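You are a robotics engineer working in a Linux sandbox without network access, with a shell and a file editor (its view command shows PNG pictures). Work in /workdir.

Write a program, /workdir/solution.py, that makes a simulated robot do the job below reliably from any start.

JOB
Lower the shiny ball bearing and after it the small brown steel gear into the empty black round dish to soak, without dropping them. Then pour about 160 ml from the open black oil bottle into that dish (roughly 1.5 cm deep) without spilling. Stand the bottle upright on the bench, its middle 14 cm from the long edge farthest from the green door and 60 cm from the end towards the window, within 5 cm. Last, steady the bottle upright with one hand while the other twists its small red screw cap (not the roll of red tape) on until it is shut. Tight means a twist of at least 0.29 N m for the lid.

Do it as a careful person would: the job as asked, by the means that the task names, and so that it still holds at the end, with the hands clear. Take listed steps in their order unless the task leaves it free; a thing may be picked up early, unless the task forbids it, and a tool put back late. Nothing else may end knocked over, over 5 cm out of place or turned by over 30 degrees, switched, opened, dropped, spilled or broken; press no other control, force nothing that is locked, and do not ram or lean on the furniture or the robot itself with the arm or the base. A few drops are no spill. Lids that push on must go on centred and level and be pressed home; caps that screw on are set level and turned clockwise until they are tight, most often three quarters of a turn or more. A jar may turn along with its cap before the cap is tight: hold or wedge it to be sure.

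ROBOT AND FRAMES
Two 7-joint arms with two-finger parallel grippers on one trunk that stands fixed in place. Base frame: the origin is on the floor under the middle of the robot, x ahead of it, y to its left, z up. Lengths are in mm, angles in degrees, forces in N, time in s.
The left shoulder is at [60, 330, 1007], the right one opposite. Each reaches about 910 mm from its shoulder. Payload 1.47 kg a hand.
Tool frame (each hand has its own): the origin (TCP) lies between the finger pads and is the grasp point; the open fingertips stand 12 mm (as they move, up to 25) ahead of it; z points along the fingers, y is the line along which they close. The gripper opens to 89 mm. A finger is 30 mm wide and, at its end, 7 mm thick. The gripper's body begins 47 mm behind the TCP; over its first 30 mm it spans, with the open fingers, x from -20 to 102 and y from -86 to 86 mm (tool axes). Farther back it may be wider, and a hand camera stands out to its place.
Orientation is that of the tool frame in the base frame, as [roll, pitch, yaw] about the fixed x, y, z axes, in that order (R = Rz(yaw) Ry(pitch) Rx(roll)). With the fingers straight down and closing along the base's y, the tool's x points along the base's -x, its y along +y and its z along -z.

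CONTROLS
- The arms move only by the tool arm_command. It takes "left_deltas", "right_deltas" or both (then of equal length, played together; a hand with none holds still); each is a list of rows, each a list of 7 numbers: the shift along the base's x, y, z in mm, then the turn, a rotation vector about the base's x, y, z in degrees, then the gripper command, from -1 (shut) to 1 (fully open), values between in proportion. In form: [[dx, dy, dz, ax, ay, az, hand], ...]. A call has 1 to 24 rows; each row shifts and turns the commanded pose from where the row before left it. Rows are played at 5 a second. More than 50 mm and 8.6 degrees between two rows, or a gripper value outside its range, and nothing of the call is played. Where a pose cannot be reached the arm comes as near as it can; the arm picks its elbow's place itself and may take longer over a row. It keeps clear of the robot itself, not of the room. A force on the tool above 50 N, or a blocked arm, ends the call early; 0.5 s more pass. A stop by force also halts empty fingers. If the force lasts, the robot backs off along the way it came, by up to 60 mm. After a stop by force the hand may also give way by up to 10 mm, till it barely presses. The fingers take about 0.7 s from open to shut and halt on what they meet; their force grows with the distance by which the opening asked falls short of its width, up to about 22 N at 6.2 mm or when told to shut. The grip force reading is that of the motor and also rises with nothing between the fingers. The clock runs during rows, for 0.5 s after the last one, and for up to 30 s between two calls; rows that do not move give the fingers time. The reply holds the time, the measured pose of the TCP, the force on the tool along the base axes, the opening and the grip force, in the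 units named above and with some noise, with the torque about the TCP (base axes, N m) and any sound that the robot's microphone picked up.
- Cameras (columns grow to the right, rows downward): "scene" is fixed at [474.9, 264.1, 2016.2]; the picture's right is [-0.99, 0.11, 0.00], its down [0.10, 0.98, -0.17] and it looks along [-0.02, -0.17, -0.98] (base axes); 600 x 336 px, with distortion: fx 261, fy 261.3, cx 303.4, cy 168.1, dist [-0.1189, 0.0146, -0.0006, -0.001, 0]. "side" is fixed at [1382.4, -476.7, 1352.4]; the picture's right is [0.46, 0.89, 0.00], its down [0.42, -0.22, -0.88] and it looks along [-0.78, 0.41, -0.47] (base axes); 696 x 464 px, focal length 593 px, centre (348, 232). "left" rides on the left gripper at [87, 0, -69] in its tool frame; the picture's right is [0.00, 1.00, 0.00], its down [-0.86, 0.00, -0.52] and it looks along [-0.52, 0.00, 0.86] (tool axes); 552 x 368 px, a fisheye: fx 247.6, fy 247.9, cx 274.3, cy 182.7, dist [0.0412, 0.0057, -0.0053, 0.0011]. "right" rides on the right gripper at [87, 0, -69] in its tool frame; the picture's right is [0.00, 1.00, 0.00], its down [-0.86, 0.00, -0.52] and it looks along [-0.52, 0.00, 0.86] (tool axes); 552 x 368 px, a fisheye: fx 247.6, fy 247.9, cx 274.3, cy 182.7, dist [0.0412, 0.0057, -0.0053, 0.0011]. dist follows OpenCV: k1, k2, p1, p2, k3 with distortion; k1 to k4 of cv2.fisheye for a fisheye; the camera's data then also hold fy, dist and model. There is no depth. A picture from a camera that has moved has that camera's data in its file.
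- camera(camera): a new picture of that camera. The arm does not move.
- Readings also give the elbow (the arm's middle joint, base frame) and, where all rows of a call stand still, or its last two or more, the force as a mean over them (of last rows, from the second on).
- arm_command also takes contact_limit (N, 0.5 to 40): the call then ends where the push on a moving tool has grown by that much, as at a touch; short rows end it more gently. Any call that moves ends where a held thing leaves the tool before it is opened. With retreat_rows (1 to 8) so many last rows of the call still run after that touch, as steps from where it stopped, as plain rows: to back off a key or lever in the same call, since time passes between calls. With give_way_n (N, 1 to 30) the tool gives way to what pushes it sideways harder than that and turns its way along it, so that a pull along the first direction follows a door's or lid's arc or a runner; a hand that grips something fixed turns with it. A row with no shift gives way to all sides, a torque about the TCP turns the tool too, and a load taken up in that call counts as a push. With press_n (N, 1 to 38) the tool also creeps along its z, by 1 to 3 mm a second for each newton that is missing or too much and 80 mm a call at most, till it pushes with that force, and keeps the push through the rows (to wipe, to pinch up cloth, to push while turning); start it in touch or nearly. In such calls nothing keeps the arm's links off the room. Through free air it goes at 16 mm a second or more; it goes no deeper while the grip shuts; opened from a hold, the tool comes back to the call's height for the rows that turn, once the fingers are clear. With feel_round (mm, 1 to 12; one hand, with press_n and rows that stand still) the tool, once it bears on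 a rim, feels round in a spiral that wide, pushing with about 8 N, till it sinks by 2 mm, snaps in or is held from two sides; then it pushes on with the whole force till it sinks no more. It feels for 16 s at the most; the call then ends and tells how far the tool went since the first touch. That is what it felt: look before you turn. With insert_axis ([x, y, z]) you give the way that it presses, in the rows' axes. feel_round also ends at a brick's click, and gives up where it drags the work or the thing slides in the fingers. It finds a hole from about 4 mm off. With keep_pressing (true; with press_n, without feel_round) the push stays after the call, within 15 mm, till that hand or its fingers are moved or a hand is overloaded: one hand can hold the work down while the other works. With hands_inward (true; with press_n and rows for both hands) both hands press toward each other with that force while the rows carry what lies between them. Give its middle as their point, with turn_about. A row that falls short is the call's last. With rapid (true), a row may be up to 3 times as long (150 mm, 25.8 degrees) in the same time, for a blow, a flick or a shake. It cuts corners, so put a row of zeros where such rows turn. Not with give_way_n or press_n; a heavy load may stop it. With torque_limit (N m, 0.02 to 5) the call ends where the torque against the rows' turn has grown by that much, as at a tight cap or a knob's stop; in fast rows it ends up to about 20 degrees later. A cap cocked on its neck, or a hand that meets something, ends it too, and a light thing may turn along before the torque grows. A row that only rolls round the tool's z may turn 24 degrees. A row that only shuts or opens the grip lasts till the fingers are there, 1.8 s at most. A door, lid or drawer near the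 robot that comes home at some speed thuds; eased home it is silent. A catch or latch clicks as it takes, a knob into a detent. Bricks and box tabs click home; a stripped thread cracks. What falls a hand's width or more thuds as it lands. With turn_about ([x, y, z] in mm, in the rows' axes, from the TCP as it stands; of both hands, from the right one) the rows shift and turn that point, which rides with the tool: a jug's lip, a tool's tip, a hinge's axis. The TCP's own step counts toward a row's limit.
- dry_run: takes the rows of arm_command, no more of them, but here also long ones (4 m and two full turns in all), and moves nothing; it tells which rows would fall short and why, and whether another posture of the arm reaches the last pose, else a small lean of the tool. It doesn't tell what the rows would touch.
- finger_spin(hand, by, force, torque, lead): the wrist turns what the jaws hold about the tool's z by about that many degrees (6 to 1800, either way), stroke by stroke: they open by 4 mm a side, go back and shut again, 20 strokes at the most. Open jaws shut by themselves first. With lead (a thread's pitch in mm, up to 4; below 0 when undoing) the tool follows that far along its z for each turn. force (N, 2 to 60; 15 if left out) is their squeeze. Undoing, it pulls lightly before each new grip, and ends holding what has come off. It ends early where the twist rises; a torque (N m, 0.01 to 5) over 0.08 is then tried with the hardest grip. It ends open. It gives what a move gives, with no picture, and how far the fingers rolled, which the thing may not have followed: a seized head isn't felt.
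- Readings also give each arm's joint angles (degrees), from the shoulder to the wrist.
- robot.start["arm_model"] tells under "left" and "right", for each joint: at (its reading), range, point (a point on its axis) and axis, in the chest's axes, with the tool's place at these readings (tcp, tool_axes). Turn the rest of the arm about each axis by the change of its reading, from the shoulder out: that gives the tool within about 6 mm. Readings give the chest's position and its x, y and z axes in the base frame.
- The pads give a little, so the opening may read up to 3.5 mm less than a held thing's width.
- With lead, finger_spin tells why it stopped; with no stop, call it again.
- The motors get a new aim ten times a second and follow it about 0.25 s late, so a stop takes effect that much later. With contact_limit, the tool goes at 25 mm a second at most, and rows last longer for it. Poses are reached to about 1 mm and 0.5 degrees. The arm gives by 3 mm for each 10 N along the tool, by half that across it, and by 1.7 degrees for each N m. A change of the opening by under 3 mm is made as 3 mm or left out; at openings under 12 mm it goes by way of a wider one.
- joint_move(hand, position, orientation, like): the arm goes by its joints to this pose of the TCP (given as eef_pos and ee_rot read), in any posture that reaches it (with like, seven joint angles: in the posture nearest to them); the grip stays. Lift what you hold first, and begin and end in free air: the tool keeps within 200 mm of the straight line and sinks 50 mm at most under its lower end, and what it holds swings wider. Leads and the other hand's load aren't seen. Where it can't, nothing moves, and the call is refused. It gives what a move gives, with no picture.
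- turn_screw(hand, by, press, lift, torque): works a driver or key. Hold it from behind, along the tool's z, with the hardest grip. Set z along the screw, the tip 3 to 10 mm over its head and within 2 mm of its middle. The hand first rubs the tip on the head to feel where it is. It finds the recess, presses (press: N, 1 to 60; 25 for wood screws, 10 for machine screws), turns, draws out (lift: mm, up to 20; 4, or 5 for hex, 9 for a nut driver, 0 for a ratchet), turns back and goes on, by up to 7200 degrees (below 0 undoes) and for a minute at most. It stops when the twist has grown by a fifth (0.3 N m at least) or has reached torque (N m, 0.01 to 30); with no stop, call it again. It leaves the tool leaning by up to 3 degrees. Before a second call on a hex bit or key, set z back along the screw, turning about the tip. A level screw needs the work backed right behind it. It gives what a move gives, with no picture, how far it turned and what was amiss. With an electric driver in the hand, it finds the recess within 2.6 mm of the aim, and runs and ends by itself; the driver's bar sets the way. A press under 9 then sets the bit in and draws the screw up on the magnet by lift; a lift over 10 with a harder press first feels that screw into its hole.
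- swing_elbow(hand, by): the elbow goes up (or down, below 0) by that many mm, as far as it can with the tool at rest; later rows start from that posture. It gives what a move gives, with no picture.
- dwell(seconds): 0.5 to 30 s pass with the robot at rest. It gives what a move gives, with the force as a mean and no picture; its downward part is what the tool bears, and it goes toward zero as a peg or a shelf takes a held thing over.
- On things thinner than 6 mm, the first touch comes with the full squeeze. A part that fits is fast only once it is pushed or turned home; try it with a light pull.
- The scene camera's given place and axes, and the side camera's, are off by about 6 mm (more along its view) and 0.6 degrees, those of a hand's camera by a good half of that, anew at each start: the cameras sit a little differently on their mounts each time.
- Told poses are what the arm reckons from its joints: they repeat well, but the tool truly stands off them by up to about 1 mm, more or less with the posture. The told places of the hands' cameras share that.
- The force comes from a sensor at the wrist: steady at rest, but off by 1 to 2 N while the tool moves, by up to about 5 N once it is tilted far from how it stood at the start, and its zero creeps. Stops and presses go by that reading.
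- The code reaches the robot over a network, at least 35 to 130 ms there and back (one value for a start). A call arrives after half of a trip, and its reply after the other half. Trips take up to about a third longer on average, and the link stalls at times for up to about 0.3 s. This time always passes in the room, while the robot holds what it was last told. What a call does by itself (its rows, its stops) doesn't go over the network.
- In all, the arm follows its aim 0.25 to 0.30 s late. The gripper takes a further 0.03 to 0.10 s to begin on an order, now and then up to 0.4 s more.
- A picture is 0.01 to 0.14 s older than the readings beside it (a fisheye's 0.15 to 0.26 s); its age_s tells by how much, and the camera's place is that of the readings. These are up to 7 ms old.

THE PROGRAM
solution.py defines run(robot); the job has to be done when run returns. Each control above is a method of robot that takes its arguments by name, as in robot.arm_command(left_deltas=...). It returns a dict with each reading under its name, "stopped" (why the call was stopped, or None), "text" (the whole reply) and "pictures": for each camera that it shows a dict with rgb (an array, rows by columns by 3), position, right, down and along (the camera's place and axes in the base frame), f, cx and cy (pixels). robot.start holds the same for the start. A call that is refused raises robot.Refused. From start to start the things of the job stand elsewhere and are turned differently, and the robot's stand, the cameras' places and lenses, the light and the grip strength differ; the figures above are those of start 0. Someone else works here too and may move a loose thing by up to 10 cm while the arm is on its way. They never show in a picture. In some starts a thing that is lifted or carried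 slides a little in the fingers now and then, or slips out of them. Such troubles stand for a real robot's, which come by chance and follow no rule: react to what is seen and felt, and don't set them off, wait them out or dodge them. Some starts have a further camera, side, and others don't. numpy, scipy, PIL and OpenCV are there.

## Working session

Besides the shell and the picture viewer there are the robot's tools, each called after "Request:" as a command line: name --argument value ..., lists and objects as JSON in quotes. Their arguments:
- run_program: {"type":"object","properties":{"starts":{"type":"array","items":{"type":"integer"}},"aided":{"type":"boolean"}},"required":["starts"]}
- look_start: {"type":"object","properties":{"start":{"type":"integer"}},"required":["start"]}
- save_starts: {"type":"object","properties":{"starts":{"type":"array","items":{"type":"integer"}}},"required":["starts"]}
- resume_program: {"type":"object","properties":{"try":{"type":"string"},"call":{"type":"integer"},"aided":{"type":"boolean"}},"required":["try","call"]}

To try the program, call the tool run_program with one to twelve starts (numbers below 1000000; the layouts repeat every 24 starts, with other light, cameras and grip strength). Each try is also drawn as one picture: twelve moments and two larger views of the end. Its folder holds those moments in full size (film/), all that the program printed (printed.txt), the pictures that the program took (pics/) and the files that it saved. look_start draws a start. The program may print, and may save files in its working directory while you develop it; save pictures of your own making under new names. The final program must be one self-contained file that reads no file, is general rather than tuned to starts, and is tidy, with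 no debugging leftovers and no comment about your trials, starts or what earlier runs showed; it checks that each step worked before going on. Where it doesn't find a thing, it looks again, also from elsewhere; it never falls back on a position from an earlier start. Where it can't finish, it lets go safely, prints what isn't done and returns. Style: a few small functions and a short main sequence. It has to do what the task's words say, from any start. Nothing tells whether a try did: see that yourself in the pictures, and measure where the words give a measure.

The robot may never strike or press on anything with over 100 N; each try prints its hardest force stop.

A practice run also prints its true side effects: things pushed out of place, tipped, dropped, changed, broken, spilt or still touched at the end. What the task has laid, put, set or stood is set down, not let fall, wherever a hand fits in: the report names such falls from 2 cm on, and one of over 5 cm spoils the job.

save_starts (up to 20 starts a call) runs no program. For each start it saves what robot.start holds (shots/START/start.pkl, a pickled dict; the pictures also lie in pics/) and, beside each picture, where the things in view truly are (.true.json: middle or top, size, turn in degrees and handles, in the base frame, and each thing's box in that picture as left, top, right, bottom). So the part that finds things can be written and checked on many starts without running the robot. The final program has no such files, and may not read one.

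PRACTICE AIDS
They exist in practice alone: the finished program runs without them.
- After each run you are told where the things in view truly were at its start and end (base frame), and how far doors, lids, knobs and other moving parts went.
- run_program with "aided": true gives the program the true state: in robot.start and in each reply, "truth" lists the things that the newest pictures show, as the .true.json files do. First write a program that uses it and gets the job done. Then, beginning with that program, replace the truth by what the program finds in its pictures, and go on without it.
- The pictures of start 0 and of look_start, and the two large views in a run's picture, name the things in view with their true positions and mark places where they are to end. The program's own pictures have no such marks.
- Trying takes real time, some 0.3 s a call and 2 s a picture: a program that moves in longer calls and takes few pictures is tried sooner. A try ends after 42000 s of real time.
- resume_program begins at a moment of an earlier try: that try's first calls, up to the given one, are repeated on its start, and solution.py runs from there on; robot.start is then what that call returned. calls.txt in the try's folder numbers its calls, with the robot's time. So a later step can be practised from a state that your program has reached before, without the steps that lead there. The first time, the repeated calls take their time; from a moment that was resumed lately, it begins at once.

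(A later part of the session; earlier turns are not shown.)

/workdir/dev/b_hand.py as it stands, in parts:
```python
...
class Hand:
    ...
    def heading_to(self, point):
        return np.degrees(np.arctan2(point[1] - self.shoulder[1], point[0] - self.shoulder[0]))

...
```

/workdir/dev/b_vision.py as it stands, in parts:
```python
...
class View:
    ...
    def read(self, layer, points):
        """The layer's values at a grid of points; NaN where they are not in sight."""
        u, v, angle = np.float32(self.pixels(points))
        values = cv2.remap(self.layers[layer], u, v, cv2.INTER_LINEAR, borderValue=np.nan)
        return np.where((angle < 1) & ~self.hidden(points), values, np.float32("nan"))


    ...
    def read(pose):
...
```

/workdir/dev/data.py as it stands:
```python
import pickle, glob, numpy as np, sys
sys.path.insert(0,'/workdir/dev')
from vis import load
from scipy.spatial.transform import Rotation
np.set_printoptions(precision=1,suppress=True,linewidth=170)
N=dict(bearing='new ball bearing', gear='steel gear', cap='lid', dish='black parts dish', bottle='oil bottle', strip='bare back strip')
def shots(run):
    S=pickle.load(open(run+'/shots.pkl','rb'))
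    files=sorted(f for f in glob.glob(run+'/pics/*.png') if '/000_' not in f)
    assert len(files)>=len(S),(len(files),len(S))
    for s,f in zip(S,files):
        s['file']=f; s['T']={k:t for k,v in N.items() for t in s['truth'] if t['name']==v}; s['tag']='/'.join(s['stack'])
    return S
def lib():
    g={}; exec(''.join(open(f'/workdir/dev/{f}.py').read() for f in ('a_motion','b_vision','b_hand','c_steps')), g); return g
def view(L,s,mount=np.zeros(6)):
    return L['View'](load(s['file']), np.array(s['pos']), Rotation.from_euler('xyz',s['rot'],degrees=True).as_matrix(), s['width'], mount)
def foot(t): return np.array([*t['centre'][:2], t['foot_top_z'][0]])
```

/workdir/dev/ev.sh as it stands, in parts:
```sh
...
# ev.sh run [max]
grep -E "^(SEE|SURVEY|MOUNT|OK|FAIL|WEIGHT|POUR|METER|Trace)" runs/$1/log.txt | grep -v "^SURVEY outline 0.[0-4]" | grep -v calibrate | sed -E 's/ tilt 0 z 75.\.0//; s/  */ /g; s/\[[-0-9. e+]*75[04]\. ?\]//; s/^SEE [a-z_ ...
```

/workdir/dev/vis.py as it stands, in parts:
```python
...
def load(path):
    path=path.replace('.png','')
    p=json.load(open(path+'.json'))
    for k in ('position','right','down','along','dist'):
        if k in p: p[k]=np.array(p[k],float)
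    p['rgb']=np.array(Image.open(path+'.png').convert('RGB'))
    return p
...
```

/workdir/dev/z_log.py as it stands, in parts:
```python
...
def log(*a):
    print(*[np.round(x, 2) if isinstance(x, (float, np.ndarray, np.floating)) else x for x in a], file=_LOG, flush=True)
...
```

Request:
run_program --starts '[51,53,55,81,83,84,85,86,87,89,90,91]' --aided true

```text
start 51: the program ran to its end; ended at 366 s after 266 calls; force stops 0; side effects: spilled 191 ml or g; something was spilt; picture: runs/014_start51/film.png
truly, at the start (base frame, mm): new ball bearing middle [572.0, -245.0, 755.0], turned 172.0 degrees; black parts dish middle [846.0, -194.0, 773.0], turned 7.0 degrees; steel gear middle [520.0, -94.0, 756.0], turned -15.0 degrees; oil bottle middle [700.0, 265.0, 861.0], turned -152.0 degrees; bare back strip top [630.0, 100.0, 750.0], turned 90.0 degrees
truly, at the end (base frame, mm): new ball bearing middle [572.0, -245.0, 755.0], turned 172.0 degrees; black parts dish middle [846.0, -194.0, 773.0], turned 7.0 degrees; steel gear middle [520.0, -94.0, 756.0], turned -15.0 degrees; oil bottle middle [633.0, 120.0, 861.0], turned -140.0 degrees; bare back strip top [630.0, 100.0, 750.0], turned 90.0 degrees
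truly, parts that move: cooler motor shaft turns from 0 (shut) to 360 (open) degrees: -0 at the start, -0 to -0 on the way, -0 at the end; tester dial turns from 0 (shut) to 110 (open) degrees: 0 at the start, 0 to 0 on the way, 0 at the end
Not done: pouring the oil, standing the bottle in its place, capping the bottle (test over).

start 53: the program ran to its end; ended at 359 s after 265 calls; force stops 0; side effects: spilled 184 ml or g; something was spilt; picture: runs/014_start53/film.png
truly, at the start (base frame, mm): new ball bearing middle [632.0, 79.0, 755.0], turned -177.0 degrees; black parts dish middle [851.0, -58.0, 773.0], turned -57.0 degrees; steel gear middle [657.0, -201.0, 756.0], turned 93.0 degrees; oil bottle middle [713.0, 371.0, 861.0], turned 122.0 degrees; bare back strip top [630.0, 150.0, 750.0], turned 90.0 degrees
truly, at the end (base frame, mm): new ball bearing middle [632.0, 79.0, 755.0], turned -177.0 degrees; black parts dish middle [851.0, -58.0, 773.0], turned -57.0 degrees; steel gear middle [657.0, -201.0, 756.0], turned 93.0 degrees; oil bottle middle [631.0, 207.0, 861.0], turned 47.0 degrees; bare back strip top [630.0, 150.0, 750.0], turned 90.0 degrees
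truly, parts that move: cooler motor shaft turns from 0 (shut) to 360 (open) degrees: -0 at the start, -0 to -0 on the way, -0 at the end; tester dial turns from 0 (shut) to 110 (open) degrees: 0 at the start, 0 to 0 on the way, 0 at the end
Not done: pouring the oil, standing the bottle in its place, capping the bottle (test over).

start 55: the program ran to its end; ended at 361 s after 265 calls; force stops 0; side effects: spilled 173 ml or g; something was spilt; picture: runs/014_start55/film.png
truly, at the start (base frame, mm): new ball bearing middle [584.0, -4.0, 755.0], turned 146.0 degrees; black parts dish middle [861.0, -48.0, 773.0], turned 179.0 degrees; steel gear middle [614.0, -311.0, 756.0], turned 56.0 degrees; oil bottle middle [656.0, 311.0, 861.0], turned 79.0 degrees; bare back strip top [630.0, 100.0, 750.0], turned 90.0 degrees; lid middle [600.0, -150.0, 761.0], turned 90.0 degrees
truly, at the end (base frame, mm): new ball bearing middle [584.0, -4.0, 755.0], turned 146.0 degrees; black parts dish middle [861.0, -48.0, 773.0], turned 179.0 degrees; steel gear middle [614.0, -311.0, 756.0], turned 56.0 degrees; oil bottle middle [629.0, 131.0, 861.0], turned 38.0 degrees; bare back strip top [630.0, 100.0, 750.0], turned 90.0 degrees
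truly, parts that move: cooler motor shaft turns from 0 (shut) to 360 (open) degrees: -0 at the start, -0 to -0 on the way, -0 at the end; tester dial turns from 0 (shut) to 110 (open) degrees: 0 at the start, 0 to 0 on the way, 0 at the end
Not done: pouring the oil, standing the bottle in its place, capping the bottle (test over).

start 81: the program ran to its end; ended at 425 s after 251 calls; force stops 0; side effects: none; picture: runs/014_start81/film.png
truly, at the start (base frame, mm): new ball bearing middle [680.0, -176.0, 755.0], turned 87.0 degrees; black parts dish middle [837.0, -193.0, 773.0], turned -127.0 degrees; steel gear middle [528.0, -178.0, 756.0], turned 26.0 degrees; oil bottle middle [678.0, 86.0, 861.0], turned 119.0 degrees; bare back strip top [630.0, 50.0, 750.0], turned 90.0 degrees
truly, at the end (base frame, mm): new ball bearing middle [861.0, -190.0, 759.0], turned 84.0 degrees; black parts dish middle [837.0, -193.0, 773.0], turned -127.0 degrees; steel gear middle [822.0, -197.0, 760.0], turned 18.0 degrees; oil bottle middle [633.0, -50.0, 861.0], turned 138.0 degrees; bare back strip top [630.0, 50.0, 750.0], turned 90.0 degrees; lid middle [633.0, -50.0, 966.0], turned -111.0 degrees
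truly, parts that move: tester dial turns from 0 (shut) to 110 (open) degrees: 0 at the start, 0 to 0 on the way, 0 at the end; cooler motor shaft turns from 0 (shut) to 360 (open) degrees: -0 at the start, -0 to -0 on the way, -0 at the end

start 83: the program ran to its end; ended at 413 s after 250 calls; force stops 0; side effects: none; picture: runs/014_start83/film.png
truly, at the start (base frame, mm): new ball bearing middle [626.0, 56.0, 755.0], turned -135.0 degrees; black parts dish middle [800.0, 50.0, 773.0], turned 90.0 degrees; steel gear middle [594.0, -217.0, 756.0], turned 68.0 degrees; oil bottle middle [582.0, 345.0, 861.0], turned 79.0 degrees; bare back strip top [630.0, 150.0, 750.0], turned 90.0 degrees
truly, at the end (base frame, mm): new ball bearing middle [821.0, 60.0, 759.0], turned -141.0 degrees; black parts dish middle [800.0, 50.0, 773.0], turned 90.0 degrees; steel gear middle [784.0, 42.0, 760.0], turned 83.0 degrees; oil bottle middle [637.0, 46.0, 861.0], turned -37.0 degrees; bare back strip top [630.0, 150.0, 750.0], turned 90.0 degrees; lid middle [637.0, 46.0, 966.0], turned -113.0 degrees
truly, parts that move: cooler motor shaft turns from 0 (shut) to 360 (open) degrees: -0 at the start, -0 to -0 on the way, -0 at the end; tester dial turns from 0 (shut) to 110 (open) degrees: 0 at the start, 0 to 0 on the way, 0 at the end

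start 84: the program ran to its end; ended at 434 s after 254 calls; force stops 0; side effects: none; picture: runs/014_start84/film.png
truly, at the start (base frame, mm): new ball bearing middle [604.0, -307.0, 755.0], turned 173.0 degrees; black parts dish middle [839.0, -157.0, 773.0], turned 47.0 degrees; steel gear middle [707.0, -316.0, 756.0], turned -112.0 degrees; oil bottle middle [729.0, 312.0, 861.0], turned -133.0 degrees; bare back strip top [630.0, 50.0, 750.0], turned 90.0 degrees; lid middle [600.0, -200.0, 761.0], turned 90.0 degrees
truly, at the end (base frame, mm): new ball bearing middle [863.0, -152.0, 759.0], turned -178.0 degrees; black parts dish middle [839.0, -157.0, 773.0], turned 47.0 degrees; steel gear middle [823.0, -161.0, 760.0], turned -100.0 degrees; oil bottle middle [637.0, -43.0, 861.0], turned 137.0 degrees; bare back strip top [630.0, 50.0, 750.0], turned 90.0 degrees; lid middle [637.0, -43.0, 966.0], turned -110.0 degrees
truly, parts that move: tester dial turns from 0 (shut) to 110 (open) degrees: 0 at the start, 0 to 0 on the way, 0 at the end; cooler motor shaft turns from 0 (shut) to 360 (open) degrees: -0 at the start, -0 to -0 on the way, -0 at the end

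start 85: the program ran to its end; ended at 427 s after 265 calls; force stops 0; side effects: none; picture: runs/014_start85/film.png
truly, at the start (base frame, mm): new ball bearing middle [735.0, -9.0, 755.0], turned -135.0 degrees; black parts dish middle [839.0, -147.0, 773.0], turned -176.0 degrees; steel gear middle [580.0, -285.0, 756.0], turned 89.0 degrees; oil bottle middle [720.0, 143.0, 861.0], turned 170.0 degrees; bare back strip top [630.0, 100.0, 750.0], turned 90.0 degrees
truly, at the end (base frame, mm): new ball bearing middle [862.0, -142.0, 759.0], turned -147.0 degrees; black parts dish middle [839.0, -147.0, 773.0], turned -176.0 degrees; steel gear middle [822.0, -151.0, 760.0], turned 97.0 degrees; oil bottle middle [641.0, 1.0, 861.0], turned 140.0 degrees; bare back strip top [630.0, 100.0, 750.0], turned 90.0 degrees
truly, parts that move: tester dial turns from 0 (shut) to 110 (open) degrees: 0 at the start, 0 to 0 on the way, 0 at the end; cooler motor shaft turns from 0 (shut) to 360 (open) degrees: -0 at the start, -0 to -0 on the way, -0 at the end

start 86: the program ran to its end; ended at 482 s after 295 calls; force stops 0; side effects: none; picture: runs/014_start86/film.png
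truly, at the start (base frame, mm): new ball bearing middle [738.0, -296.0, 755.0], turned -84.0 degrees; black parts dish middle [891.0, -144.0, 773.0], turned 56.0 degrees; steel gear middle [637.0, -286.0, 756.0], turned 122.0 degrees; oil bottle middle [630.0, -9.0, 861.0], turned -51.0 degrees; bare back strip top [680.0, 100.0, 750.0], turned 90.0 degrees
truly, at the end (base frame, mm): new ball bearing middle [915.0, -139.0, 759.0], turned -74.0 degrees; black parts dish middle [891.0, -144.0, 773.0], turned 56.0 degrees; steel gear middle [877.0, -149.0, 760.0], turned 130.0 degrees; oil bottle middle [690.0, -4.0, 861.0], turned -37.0 degrees; bare back strip top [680.0, 100.0, 750.0], turned 90.0 degrees
truly, parts that move: cooler motor shaft turns from 0 (shut) to 360 (open) degrees: -0 at the start, -0 to -0 on the way, -0 at the end; tester dial turns from 0 (shut) to 110 (open) degrees: 0 at the start, 0 to 0 on the way, 0 at the end

start 87: the program ran to its end; ended at 412 s after 250 calls; force stops 0; side effects: none; picture: runs/014_start87/film.png
truly, at the start (base frame, mm): new ball bearing middle [736.0, -301.0, 755.0], turned -126.0 degrees; black parts dish middle [809.0, -39.0, 773.0], turned -82.0 degrees; steel gear middle [677.0, -150.0, 756.0], turned 20.0 degrees; oil bottle middle [613.0, 308.0, 861.0], turned 56.0 degrees; bare back strip top [630.0, 100.0, 750.0], turned 90.0 degrees
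truly, at the end (base frame, mm): new ball bearing middle [830.0, -31.0, 759.0], turned -109.0 degrees; black parts dish middle [809.0, -39.0, 773.0], turned -82.0 degrees; steel gear middle [792.0, -46.0, 760.0], turned 25.0 degrees; oil bottle middle [639.0, 4.0, 861.0], turned -38.0 degrees; bare back strip top [630.0, 100.0, 750.0], turned 90.0 degrees
truly, parts that move: cooler motor shaft turns from 0 (shut) to 360 (open) degrees: -0 at the start, -0 to -0 on the way, -0 at the end; tester dial turns from 0 (shut) to 110 (open) degrees: 0 at the start, 0 to 0 on the way, 0 at the end

start 89: the program ran to its end; ended at 412 s after 249 calls; force stops 0; side effects: none; picture: runs/014_start89/film.png
truly, at the start (base frame, mm): new ball bearing middle [663.0, -327.0, 755.0], turned -25.0 degrees; black parts dish middle [786.0, -21.0, 773.0], turned 94.0 degrees; steel gear middle [748.0, -220.0, 756.0], turned 110.0 degrees; oil bottle middle [625.0, 213.0, 861.0], turned -140.0 degrees; bare back strip top [630.0, 50.0, 750.0], turned 90.0 degrees; lid middle [600.0, -200.0, 761.0], turned 90.0 degrees
truly, at the end (base frame, mm): new ball bearing middle [809.0, -11.0, 759.0], turned -2.0 degrees; black parts dish middle [786.0, -21.0, 773.0], turned 94.0 degrees; steel gear middle [774.0, -27.0, 760.0], turned 124.0 degrees; oil bottle middle [641.0, -54.0, 861.0], turned 139.0 degrees; bare back strip top [630.0, 50.0, 750.0], turned 90.0 degrees; lid middle [641.0, -54.0, 966.0], turned -111.0 degrees
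truly, parts that move: tester dial turns from 0 (shut) to 110 (open) degrees: 0 at the start, 0 to 0 on the way, 0 at the end; cooler motor shaft turns from 0 (shut) to 360 (open) degrees: -0 at the start, -0 to -0 on the way, -0 at the end

start 90: the program ran to its end; ended at 413 s after 252 calls; force stops 0; side effects: none; picture: runs/014_start90/film.png
truly, at the start (base frame, mm): new ball bearing middle [571.0, -281.0, 755.0], turned 154.0 degrees; black parts dish middle [869.0, -269.0, 773.0], turned 176.0 degrees; steel gear middle [724.0, -431.0, 756.0], turned -69.0 degrees; oil bottle middle [713.0, 241.0, 861.0], turned -43.0 degrees; bare back strip top [680.0, 50.0, 750.0], turned 90.0 degrees
truly, at the end (base frame, mm): new ball bearing middle [893.0, -269.0, 759.0], turned 153.0 degrees; black parts dish middle [869.0, -269.0, 773.0], turned 176.0 degrees; steel gear middle [852.0, -271.0, 760.0], turned -56.0 degrees; oil bottle middle [692.0, -54.0, 861.0], turned -40.0 degrees; bare back strip top [680.0, 50.0, 750.0], turned 90.0 degrees; lid middle [692.0, -54.0, 966.0], turned -112.0 degrees
truly, parts that move: cooler motor shaft turns from 0 (shut) to 360 (open) degrees: -0 at the start, -0 to -0 on the way, -0 at the end; tester dial turns from 0 (shut) to 110 (open) degrees: 0 at the start, 0 to 0 on the way, 0 at the end

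start 91: the program ran to its end; ended at 409 s after 249 calls; force stops 0; side effects: none; picture: runs/014_start91/film.png
truly, at the start (base frame, mm): new ball bearing middle [660.0, -117.0, 755.0], turned -10.0 degrees; black parts dish middle [826.0, -47.0, 773.0], turned 8.0 degrees; steel gear middle [659.0, 28.0, 756.0], turned 126.0 degrees; oil bottle middle [735.0, 283.0, 861.0], turned -103.0 degrees; bare back strip top [630.0, 150.0, 750.0], turned 90.0 degrees; lid middle [600.0, -100.0, 761.0], turned 90.0 degrees
truly, at the end (base frame, mm): new ball bearing middle [848.0, -39.0, 759.0], turned -8.0 degrees; black parts dish middle [826.0, -47.0, 773.0], turned 9.0 degrees; steel gear middle [810.0, -53.0, 760.0], turned 116.0 degrees; oil bottle middle [637.0, 48.0, 861.0], turned 145.0 degrees; bare back strip top [630.0, 150.0, 750.0], turned 90.0 degrees; lid middle [637.0, 48.0, 966.0], turned -113.0 degrees
truly, parts that move: cooler motor shaft turns from 0 (shut) to 360 (open) degrees: -0 at the start, -0 to -0 on the way, -0 at the end; tester dial turns from 0 (shut) to 110 (open) degrees: 0 at the start, 0 to 0 on the way, 0 at the end
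```

```bash
cd /workdir; grep -c FAIL runs/014_*/log.txt | tr '\n' ' '; echo; for s in 51 53 55; do echo == $s; grep -E "^(WEIGHT|METER|POUR)" runs/014_start$s/log.txt | tr '\n' ' '; echo; grep "^LF weigh" runs/014_start$s/log.txt | awk '{if(NR%2){a=$6}else{printf "%.2f ", $6-a}} NR==24{print ""}'; echo; grep -E "^LF meter|tilt_bottle" runs/014_start$s/log.txt | sed -E 's/ q [-0-9 ]*//; s/pour_oil\///; s/LF meter //' | cut -c1-140; done; grep -h "seat_cap" runs/014_*/log.txt | grep -E "^SEE|touch|first" | sed -E 's/^SEE [a-z_/]* bottle ([0-9.]+).*err (\[.*\]).*/\1 \2/; s/.* p [-0-9.]+ [-0-9.]+ ([0-9.]+) F.*first touch: (\[[^]]*\]).*/FEEL \2/; s/.* p [-0-9.]+ [-0-9.]+ ([0-9.]+) F.*/z \1\n/' | tr '\n' ' ' | sed 's/  */ /g'
```

```text
runs/014_start51/log.txt:0 runs/014_start53/log.txt:0 runs/014_start55/log.txt:0 runs/014_start81/log.txt:0 runs/014_start83/log.txt:0 runs/014_start84/log.txt:0 runs/014_start85/log.txt:0 runs/014_start86/log.txt:1 runs/014_start87/log.txt:0 runs/014_start89/log.txt:0 runs/014_start90/log.txt:0 runs/014_start91/log.txt:0 
== 51
WEIGHT 2.67 METER 1.56 1.07 POUR 1.56 tilt 103.72 felt 1.07 WEIGHT 0.95 
2.19 2.24 2.55 2.93 2.51 2.85 2.65 2.31 3.21 3.01 2.69 2.88 
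0.89 1.08 1.17 0.74 0.73 0.76 0.99 1.01 0.57 1.19 1.17 1.15 
173 rt500 t240.6 r pour/tilt_bottle p 741.6 -480.9 920.6 F -0.8 0.3 -5.3 M 0.05 -0.36 0.0 w 56.0
174 rt543 t242.6 r pour/tilt_bottle p 739.7 -494.3 879.1 F -0.8 0.2 -4.6 M -0.03 -0.24 0.07 w 56.0
175 rt709 t244.4 r pour/tilt_bottle p 741.3 -482.8 872.1 F -1.1 0.6 -4.4 M -0.2 -0.29 0.03 w 56.0
245.5 -1.0 0.64 -4.07
246.5 -0.97 0.66 -3.72
247.6 -0.99 0.68 -3.56
248.7 -1.0 0.71 -3.47
249.7 -1.04 0.74 -3.41
250.8 -1.05 0.76 -3.39
251.9 -1.07 0.75 -3.37
252.9 -1.08 0.74 -3.34
254.0 -1.1 0.74 -3.33
255.1 -1.08 0.77 -3.35
186 rt1085 t259.9 r pour/tilt_bottle p 751.3 -402.5 921.0 F -0.5 -0.2 -3.1 M 0.1 -0.38 0.02 w 56.0
== 53
WEIGHT 2.67 METER 1.56 0.8 POUR 1.56 tilt 103.64 felt 0.8 WEIGHT 1.02 
2.49 2.83 2.45 2.47 2.78 2.92 2.54 2.75 2.68 2.65 2.70 2.79 
0.67 1.00 1.19 0.67 1.03 1.16 0.98 0.99 0.95 1.42 1.02 1.17 
173 rt485 t239.4 r pour/tilt_bottle p 765.8 -352.9 921.1 F -0.4 -0.3 -2.2 M 0.08 0.06 0.03 w 55.7
174 rt576 t242.1 r pour/tilt_bottle p 766.6 -365.7 878.3 F -0.4 -0.2 -2.4 M 0.08 0.07 0.05 w 55.7
175 rt789 t244.4 r pour/tilt_bottle p 766.2 -355.4 874.0 F -0.3 -0.2 -1.4 M 0.0 0.04 0.06 w 55.7
245.5 -0.28 -0.35 -1.18
246.5 -0.27 -0.37 -0.95
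247.6 -0.27 -0.37 -0.83
248.6 -0.28 -0.38 -0.77
249.6 -0.27 -0.4 -0.73
250.7 -0.28 -0.39 -0.69
251.7 -0.27 -0.38 -0.66
252.8 -0.24 -0.4 -0.64
253.8 -0.25 -0.41 -0.64
185 rt1110 t258.6 r pour/tilt_bottle p 762.1 -272.7 919.1 F -0.1 -0.4 -0.7 M -0.05 -0.02 0.02 w 55.7
== 55
WEIGHT 2.75 METER 1.56 1.28 POUR 1.56 tilt 101.68 felt 1.28 WEIGHT 1.05 
2.65 3.00 2.64 3.22 2.78 2.55 2.72 2.36 2.93 2.70 2.54 2.93 
1.31 1.26 1.09 1.12 1.14 1.29 0.82 0.98 0.77 1.06 0.77 0.99 
173 rt497 t240.4 r pour/tilt_bottle p 777.6 -335.5 923.0 F 0.8 3.7 -3.1 M -0.19 0.14 -0.45 w 55.2
174 rt561 t242.4 r pour/tilt_bottle p 777.3 -348.2 878.3 F 0.1 4.1 -2.2 M -0.17 0.23 -0.52 w 55.2
175 rt707 t243.9 r pour/tilt_bottle p 777.4 -339.9 871.7 F -0.2 5.2 -1.9 M -0.29 0.15 -0.68 w 55.2
245.0 -0.25 5.11 -1.68
246.1 -0.24 5.13 -1.34
247.1 -0.25 5.12 -1.14
248.2 -0.25 5.11 -1.03
249.2 -0.24 5.12 -0.93
250.3 -0.24 5.13 -0.86
251.3 -0.27 5.13 -0.81
252.4 -0.29 5.15 -0.8
253.4 -0.27 5.16 -0.79
185 rt1049 t258.2 r pour/tilt_bottle p 771.1 -257.4 921.5 F 0.7 3.4 -1.9 M -0.09 -0.01 -0.37 w 55.2
0.88 [ 0.6 -1.8] 0.82 [ 0.3 -1.7] z 1001.0 FEEL [-1.1, 3.8, -15.1] 0.87 [-0.3 -0.6] 0.81 [-1.2 -0.2] z 1002.7 FEEL [-0.8, 3.3, -15.1] 0.87 [-0.2 -0.1] 0.8 [ 0.2 -0.3] z 1001.0 FEEL [-3.8, 3.7, 1.1] 0.86 [-0.8 -0.6] 0.82 [-0.1 -1.2] z 1002.4 FEEL [-0.5, 2.7, -15.2] 0.87 [ 1.4 -1.3] 0.85 [ 0.8 -1.5] z 1002.5 FEEL [-0.2, 4.0, -15.2] 0.88 [0.5 0. ] 0.85 [ 2.5 -0.5] z 1002.9 FEEL [-2.5, 4.3, -14.9] 0.87 [ 0.3 -0.1] 0.84 [-0.4 0.4] z 986.6 0.86 [ 1.5 -0.8] 0.84 [ 1.1 -0.6] z 1002.5 FEEL [-1.4, 3.6, -15.1] 0.86 [0.4 0.2] 0.83 [ 0.6 -0.6] z 987.4 
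```

```bash
cd /workdir; grep -B4 FAIL runs/014_start86/log.txt | cut -c1-260; grep -E "seat_cap" runs/014_start84/log.txt | tail -3 | cut -c1-330; cat > dev/t_cap2.py <<'EOF'
import sys,re; sys.path.insert(0,'dev')
from data import *
L=lib()
class R: start={}
B=L['Bench'](R); cap=B.cap
for run in sorted(glob.glob('runs/%s_*'%sys.argv[1])):
    S=[s for s in shots(run) if 'seat_cap' in s['tag']][-2:]
    if not S: continue
    txt=open(run+'/log.txt').read().split('\n'); P=lambda l: np.array(l.split(' p ')[1].split()[:3],float)
    seen=np.mean([np.array(re.search(r'\[([^\]]*)\]',l).group(1).split(),float) for l in txt if l.startswith('SEE') and 'seat_cap' in l][-2:],0)
    touch=P([l for l in txt if 'seat_cap/touch' in l][-1]); end=P([l for l in txt if 'seat_cap' in l and ' p ' in l][-1]); re1=P([l for l in txt if 'twist_cap/grip' in l][1])
    hd=B.right.heading_to(seen)+36; A=L['turn'](L['UP'],hd).T; cmd=L['pinch'](cap,seen,hd,20)[0]; inh=[]
    for s in S:
        rot=Rotation.from_euler('xyz',s['rot'],degrees=True).as_matrix(); p0,r0=L['pinch'](cap,np.zeros(3),0,20); inh.append(foot(s['T']['cap'])-(np.array(s['pos'])+rot@(r0.T@-p0)))
    f=lambda v:(A@v)[:2]
    pk=[l for l in txt if l.startswith('SEE cap_bottle/pick')][-1]; e=np.array(re.search(r'err \[([^\]]*)\]',pk).group(1).split(),float)
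    g=P([l for l in txt if 'cap_bottle/pick/touch' in l][-1]); cs=np.array(re.search(r'\[([^\]]*)\]',pk).group(1).split(),float); h2=B.right.heading_to(cs)-15; A2=L['turn'](L['UP'],h2).T
    print(run[-2:],'capseen',(A2@np.r_[e,0])[:2],'picktrack',(A2@(g-L['pinch'](cap,cs,h2,20)[0])),'inhand',f(np.mean(inh,0)),'mouth',f(seen-foot(S[0]['T']['bottle'])),'track',f(touch-cmd),'end-cmd',f(end-cmd),'regrip',f(re1-cmd))
EOF
python3 dev/t_cap2.py 014
```

```text
92 rt279 t139.9 r carry_to_dish/let_go/rise p 898.0 -142.9 846.2 F 0.2 0.9 0.1 M -0.08 0.01 -0.1 w 38.9 q 16 68 -5 53 11 11 -7
93 rt283 t141.9 r lower_part/carry_to_dish/spot_dish p 769.7 -172.1 842.6 F 0.3 1.0 -0.2 M -0.08 0.0 -0.1 w 38.9 q 12 42 3 103 12 -14 -12
SEE carry_to_dish/spot_dish/spot dish 0.58 None moved None 
SEE lower_part/carry_to_dish/spot bearing 0.98 [ 915.97 -140.99  754.  ] moved 1.84 err [ 1. -2.] tyaw -74.0 tilt 0 z 754.0
FAIL carry_to_dish
223 rt677 t349.2 r cap_bottle/seat_cap/touch p 637.5 -47.3 1001.0 F 0.6 0.0 0.2 M 0.0 0.1 0.03 w 39.7 q 8 22 18 89 7 54 -43 stopped in row 8 (right hand): the force on the tool changed by as much as was asked; the commanded pose now lies on the row's line, as far along as the tool got
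224 rt740 t367.4 r cap_bottle/seat_cap p 633.5 -42.8 987.0 F 2.0 -3.9 8.8 M -0.22 0.16 0.05 w 39.7 q 9 22 18 92 6 51 -41 the right tool went since the first touch: [-3.8, 3.7, 1.1]
OK seat_cap
81 capseen [ 1.6 -0.6] picktrack [-0.8  0.9 -0.1] inhand [-0.4 -0. ] mouth [-1.1 -1.7] track [0.6 0.1] end-cmd [3.5 2.9] regrip [4.5 1.5]
83 capseen [-0.2 -0.9] picktrack [ 0.2 -0.6  0.5] inhand [-0.4 -0. ] mouth [-0.7  0.6] track [-0.4 -0.5] end-cmd [2.6 1.2] regrip [2.8 0.3]
84 capseen [ 1.6 -0.7] picktrack [-0.1 -0.5 -0.6] inhand [-1.5  0.1] mouth [-0.2 -0.1] track [ 0.3 -0.6] end-cmd [2.4 5.1] regrip [6.1 7.6]
85 capseen [ 1.  -0.1] picktrack [ 0.8 -0.4  0.2] inhand [-2.4  0. ] mouth [-1.   0.1] track [ 0.7 -0.4] end-cmd [3.1 1.1] regrip [3.1 0.4]
86 capseen [ 2.6 -1.5] picktrack [-0.2  0.   0.4] inhand [-2.1  0.4] mouth [-0.8 -1.6] track [ 0.7 -0.2] end-cmd [3.6 1.7] regrip [3.1 1.1]
87 capseen [ 2.9 -0.1] picktrack [-0.6  0.8  0.9] inhand [-2.5  0.3] mouth [ 0.4 -1.4] track [-0.2 -0.8] end-cmd [3.2 3.3] regrip [2.8 3.8]
89 capseen [ 0.3 -0.2] picktrack [-0.1  0.2 -1.3] inhand [-0.   0.3] mouth [0.1 0.1] track [ 0.4 -0.3] end-cmd [ 0.4 -0.3] regrip [ 1.  -0.3]
90 capseen [ 1.8 -1. ] picktrack [-0.1  0.2  0.5] inhand [-1.7 -0.5] mouth [ 0.  -1.5] track [ 0.9 -0.4] end-cmd [3.4 2.5] regrip [3.3 1.8]
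91 capseen [ 2.  -0.1] picktrack [-0.6 -0.4  0.4] inhand [-1.3 -0.1] mouth [-0.  -0.6] track [0.9 0.6] end-cmd [0.9 0.6] regrip [1.7 0.1]
```

```bash
cd /workdir; for r in runs/014_start[89]*; do grep -E "^SEE .*(spot_dish|watch_dish)" $r/log.txt | sed -E 's/^SEE [a-z_/]* dish ([0-9.]+).*err (\[.*\]).*/\1 \2/; s/  */ /g' | tr '\n' ' '; echo; done; cat > dev/t_cap3.py <<'EOF'
import sys,re; sys.path.insert(0,'dev')
from data import *
import cv2
L=lib(); D=[]; ims=[]
last=[0]; pk=L['peak']
def peak(*a):
    o=pk(*a); last[0]=o[0]; return o
L['peak']=peak
for run in sorted(glob.glob('runs/01[34]_*')):
    S=shots(run)
    for s in S:
        if s['tag']=='cap_bottle/pick/spot':
            V=view(L,s,s['mount']); D.append((V,foot(s['T']['cap']),L['turn'](L['UP'],np.degrees(np.arctan2(V.rot[1,0],V.rot[0,0]))).T))
    if run[-2:] in('86','90'): ims+=[cv2.imread(s['file']) for s in S if 'spot_dish' in s['tag']][:3]
cv2.imwrite('v_d.png',np.vstack([np.hstack(ims[:3]),np.hstack(ims[3:6])]))
for r,hf,hn in ((20.3,22,0),(20,22,0),(19.6,22,0),(20.3,19,0),(20,19,0),(20,17,0),(19.6,19,0),(20,19,-3),(20.3,17,0)):
    T=L['Thing']('c',40,22,('red',r,-0.08,hf,hn)); o=[]
    for V,f,A in D:
        q=L['find_near'](V,T,f,20); o.append((last[0]*100,*(A@(q-f))[:2]))
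    print(r,hf,hn,np.mean(o,0),np.std(o,0))
EOF
python3 dev/t_cap3.py
```

```text
0.9 [ 0. -1.4] 0.9 [ 0.3 -1.2] 0.9 [ 0.1 -1.5] 0.9 [ 0.6 -1.5] 0.8 [ 1.5 -2.5] 
0.62 [-2.7 -2.3] 0.6 [-2.8 -2.3] 0.8 [-1. -1.5] 0.8 [-1.1 -1.8] 0.84 [-0.4 -4.7] 
0.89 [-0.2 -0.5] 0.87 [-0.2 -0.5] 0.88 [-0.5 -0. ] 0.88 [-0.6 -0.5] 0.78 [ 2.7 -2.7] 
0.82 [-0.8 -0.2] 0.81 [-1. -0.4] 0.82 [-0.9 -0.6] 0.82 [-0.9 -0.9] 0.77 [ 2.3 -3.4] 
0.6 [ 1. -0.4] SEE carry_to_dish/spot_dish/spot dish 0.58 None moved None  0.86 [-0.1 -1.1] 0.87 [-0.3 -1. ] 0.83 [ 0.7 -2.8] 
0.85 [0.4 0. ] 0.86 [ 0.2 -0.1] 0.88 [-0.1 -0.1] 0.87 [-0.1 -0.4] 0.81 [ 3.3 -3.7] 
0.86 [-0.4 -0.4] 0.85 [-0.3 -0.3] 0.86 [-0.4 -0.8] 0.87 [-0.5 -0.7] 0.76 [ 3. -1.3] 
0.8 [-0.1 -1.2] 0.79 [-0.1 -1.2] 0.82 [ 0.8 -1.4] 0.81 [ 1.1 -1.3] 0.76 [-1.2 -1.6] 
0.84 [0. 0.6] 0.84 [-0. 0.3] 0.84 [0.3 0.3] 0.83 [0.7 0.1] 0.85 [ 1.3 -5.9] 
20.3 22 0 [92.6  1.4 -0.7] [2.8 0.9 0.7]
20 22 0 [94.6  1.5 -0.8] [2.6 0.9 0.7]
19.6 22 0 [93.6  1.6 -0.9] [3.  0.9 0.7]
20.3 19 0 [94.5  0.6 -0.8] [2.9 0.9 0.7]
20 19 0 [94.3  0.8 -0.9] [2.8 0.9 0.7]
20 17 0 [93.   0.4 -1.1] [3.3 0.9 0.7]
19.6 19 0 [93.2  1.  -1.2] [2.3 0.9 0.7]
20 19 -3 [94.7  0.7 -0.9] [3.  0.8 0.7]
20.3 17 0 [93.6  0.3 -0.9] [2.8 0.8 0.7]
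```

View /workdir/v_d.png

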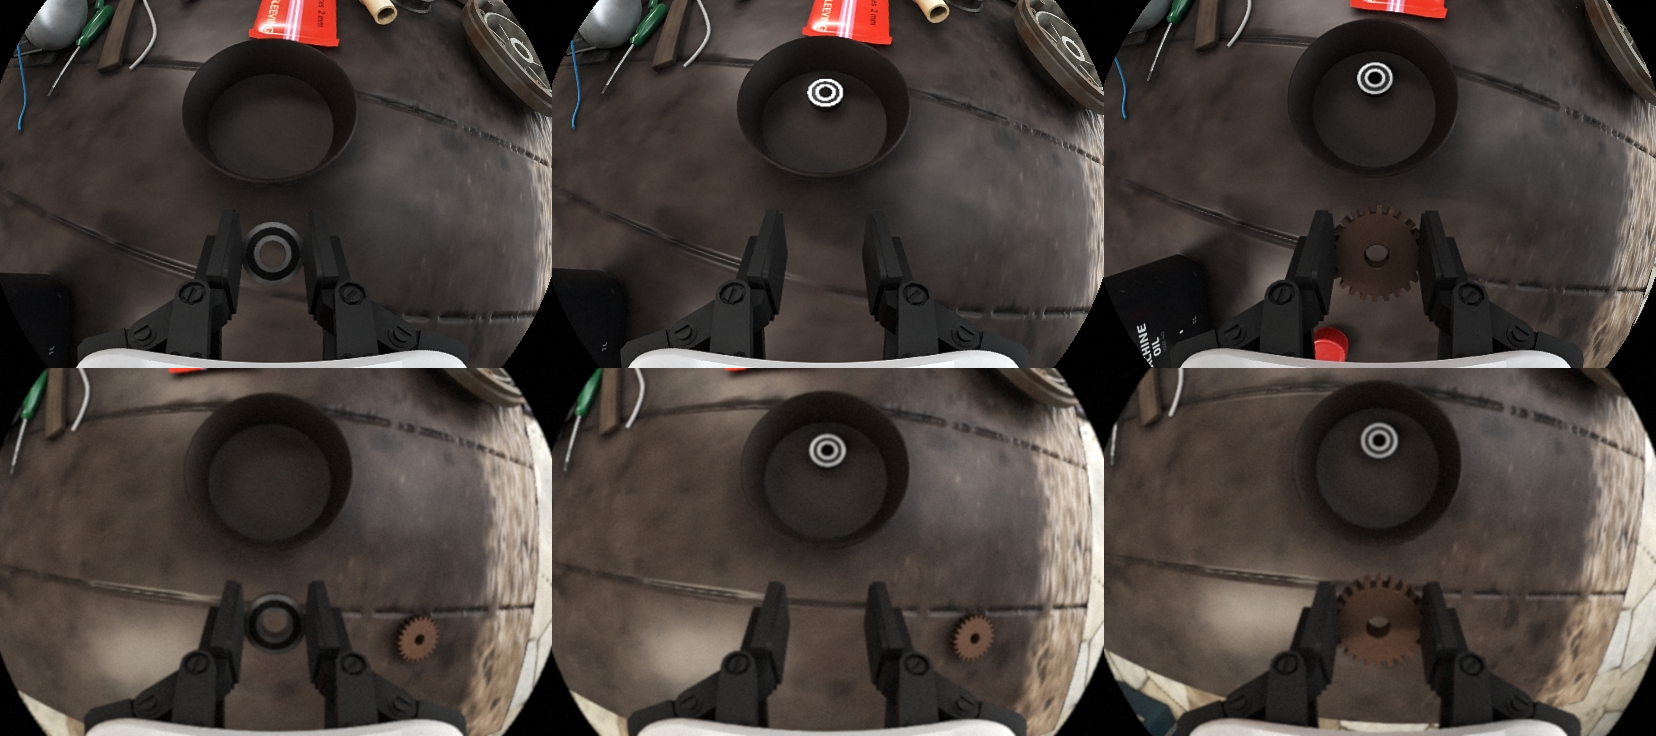

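```bash
cd /workdir; ls runs/007_start1 runs/004_start10; python3 - <<'EOF'
import pickle,glob,numpy as np
for run in sorted(glob.glob('runs/0*')):
    try: S=pickle.load(open(run+'/shots.pkl','rb'))
    except Exception as e: continue
    o=[]
    for name in ('black parts dish','oil bottle','lid','new ball bearing','steel gear'):
        prev=None
        for s in S:
            for t in s['truth']:
                if t['name']==name:
                    c=np.array(t['centre'])
                    if prev is not None and np.linalg.norm(c-prev)>12 and name in('black parts dish',): o.append((name,s['n'],'/'.join(s['stack']),prev,c))
                    prev=c
    if o: print(run,o)
EOF
sed -n 1,12p runs/007_start1/calls.txt | cut -c1-200; grep -n "" runs/007_start1/log.txt | sed -n 1,40p | cut -c1-130
```

```text
runs/004_start10:
calls.txt
film
film.png
pics
printed.txt
solution.py

runs/007_start1:
calls.txt
film
film.png
pics
printed.txt
solution.py
runs/010_start25 [('black parts dish', 48, 'pick/spot/look', array([ 883., -101.,  773.]), array([882., -50., 773.]))]
runs/013_start70 [('black parts dish', 43, 'draw_dish_in/survey/look_over', array([850.,  50., 773.]), array([829.,  39., 773.]))]
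1 3.5 s joint_move
2 6.9 s joint_move
3 8.0 s dwell
4 8.1 s camera
5 10.3 s joint_move
6 12.0 s arm_command
7 13.4 s arm_command
8 14.5 s dwell
9 14.6 s camera
10 15.4 s arm_command
11 16.6 s arm_command
12 18.4 s arm_commandgrep: runs/007_start1/log.txt: No such file or directory
```

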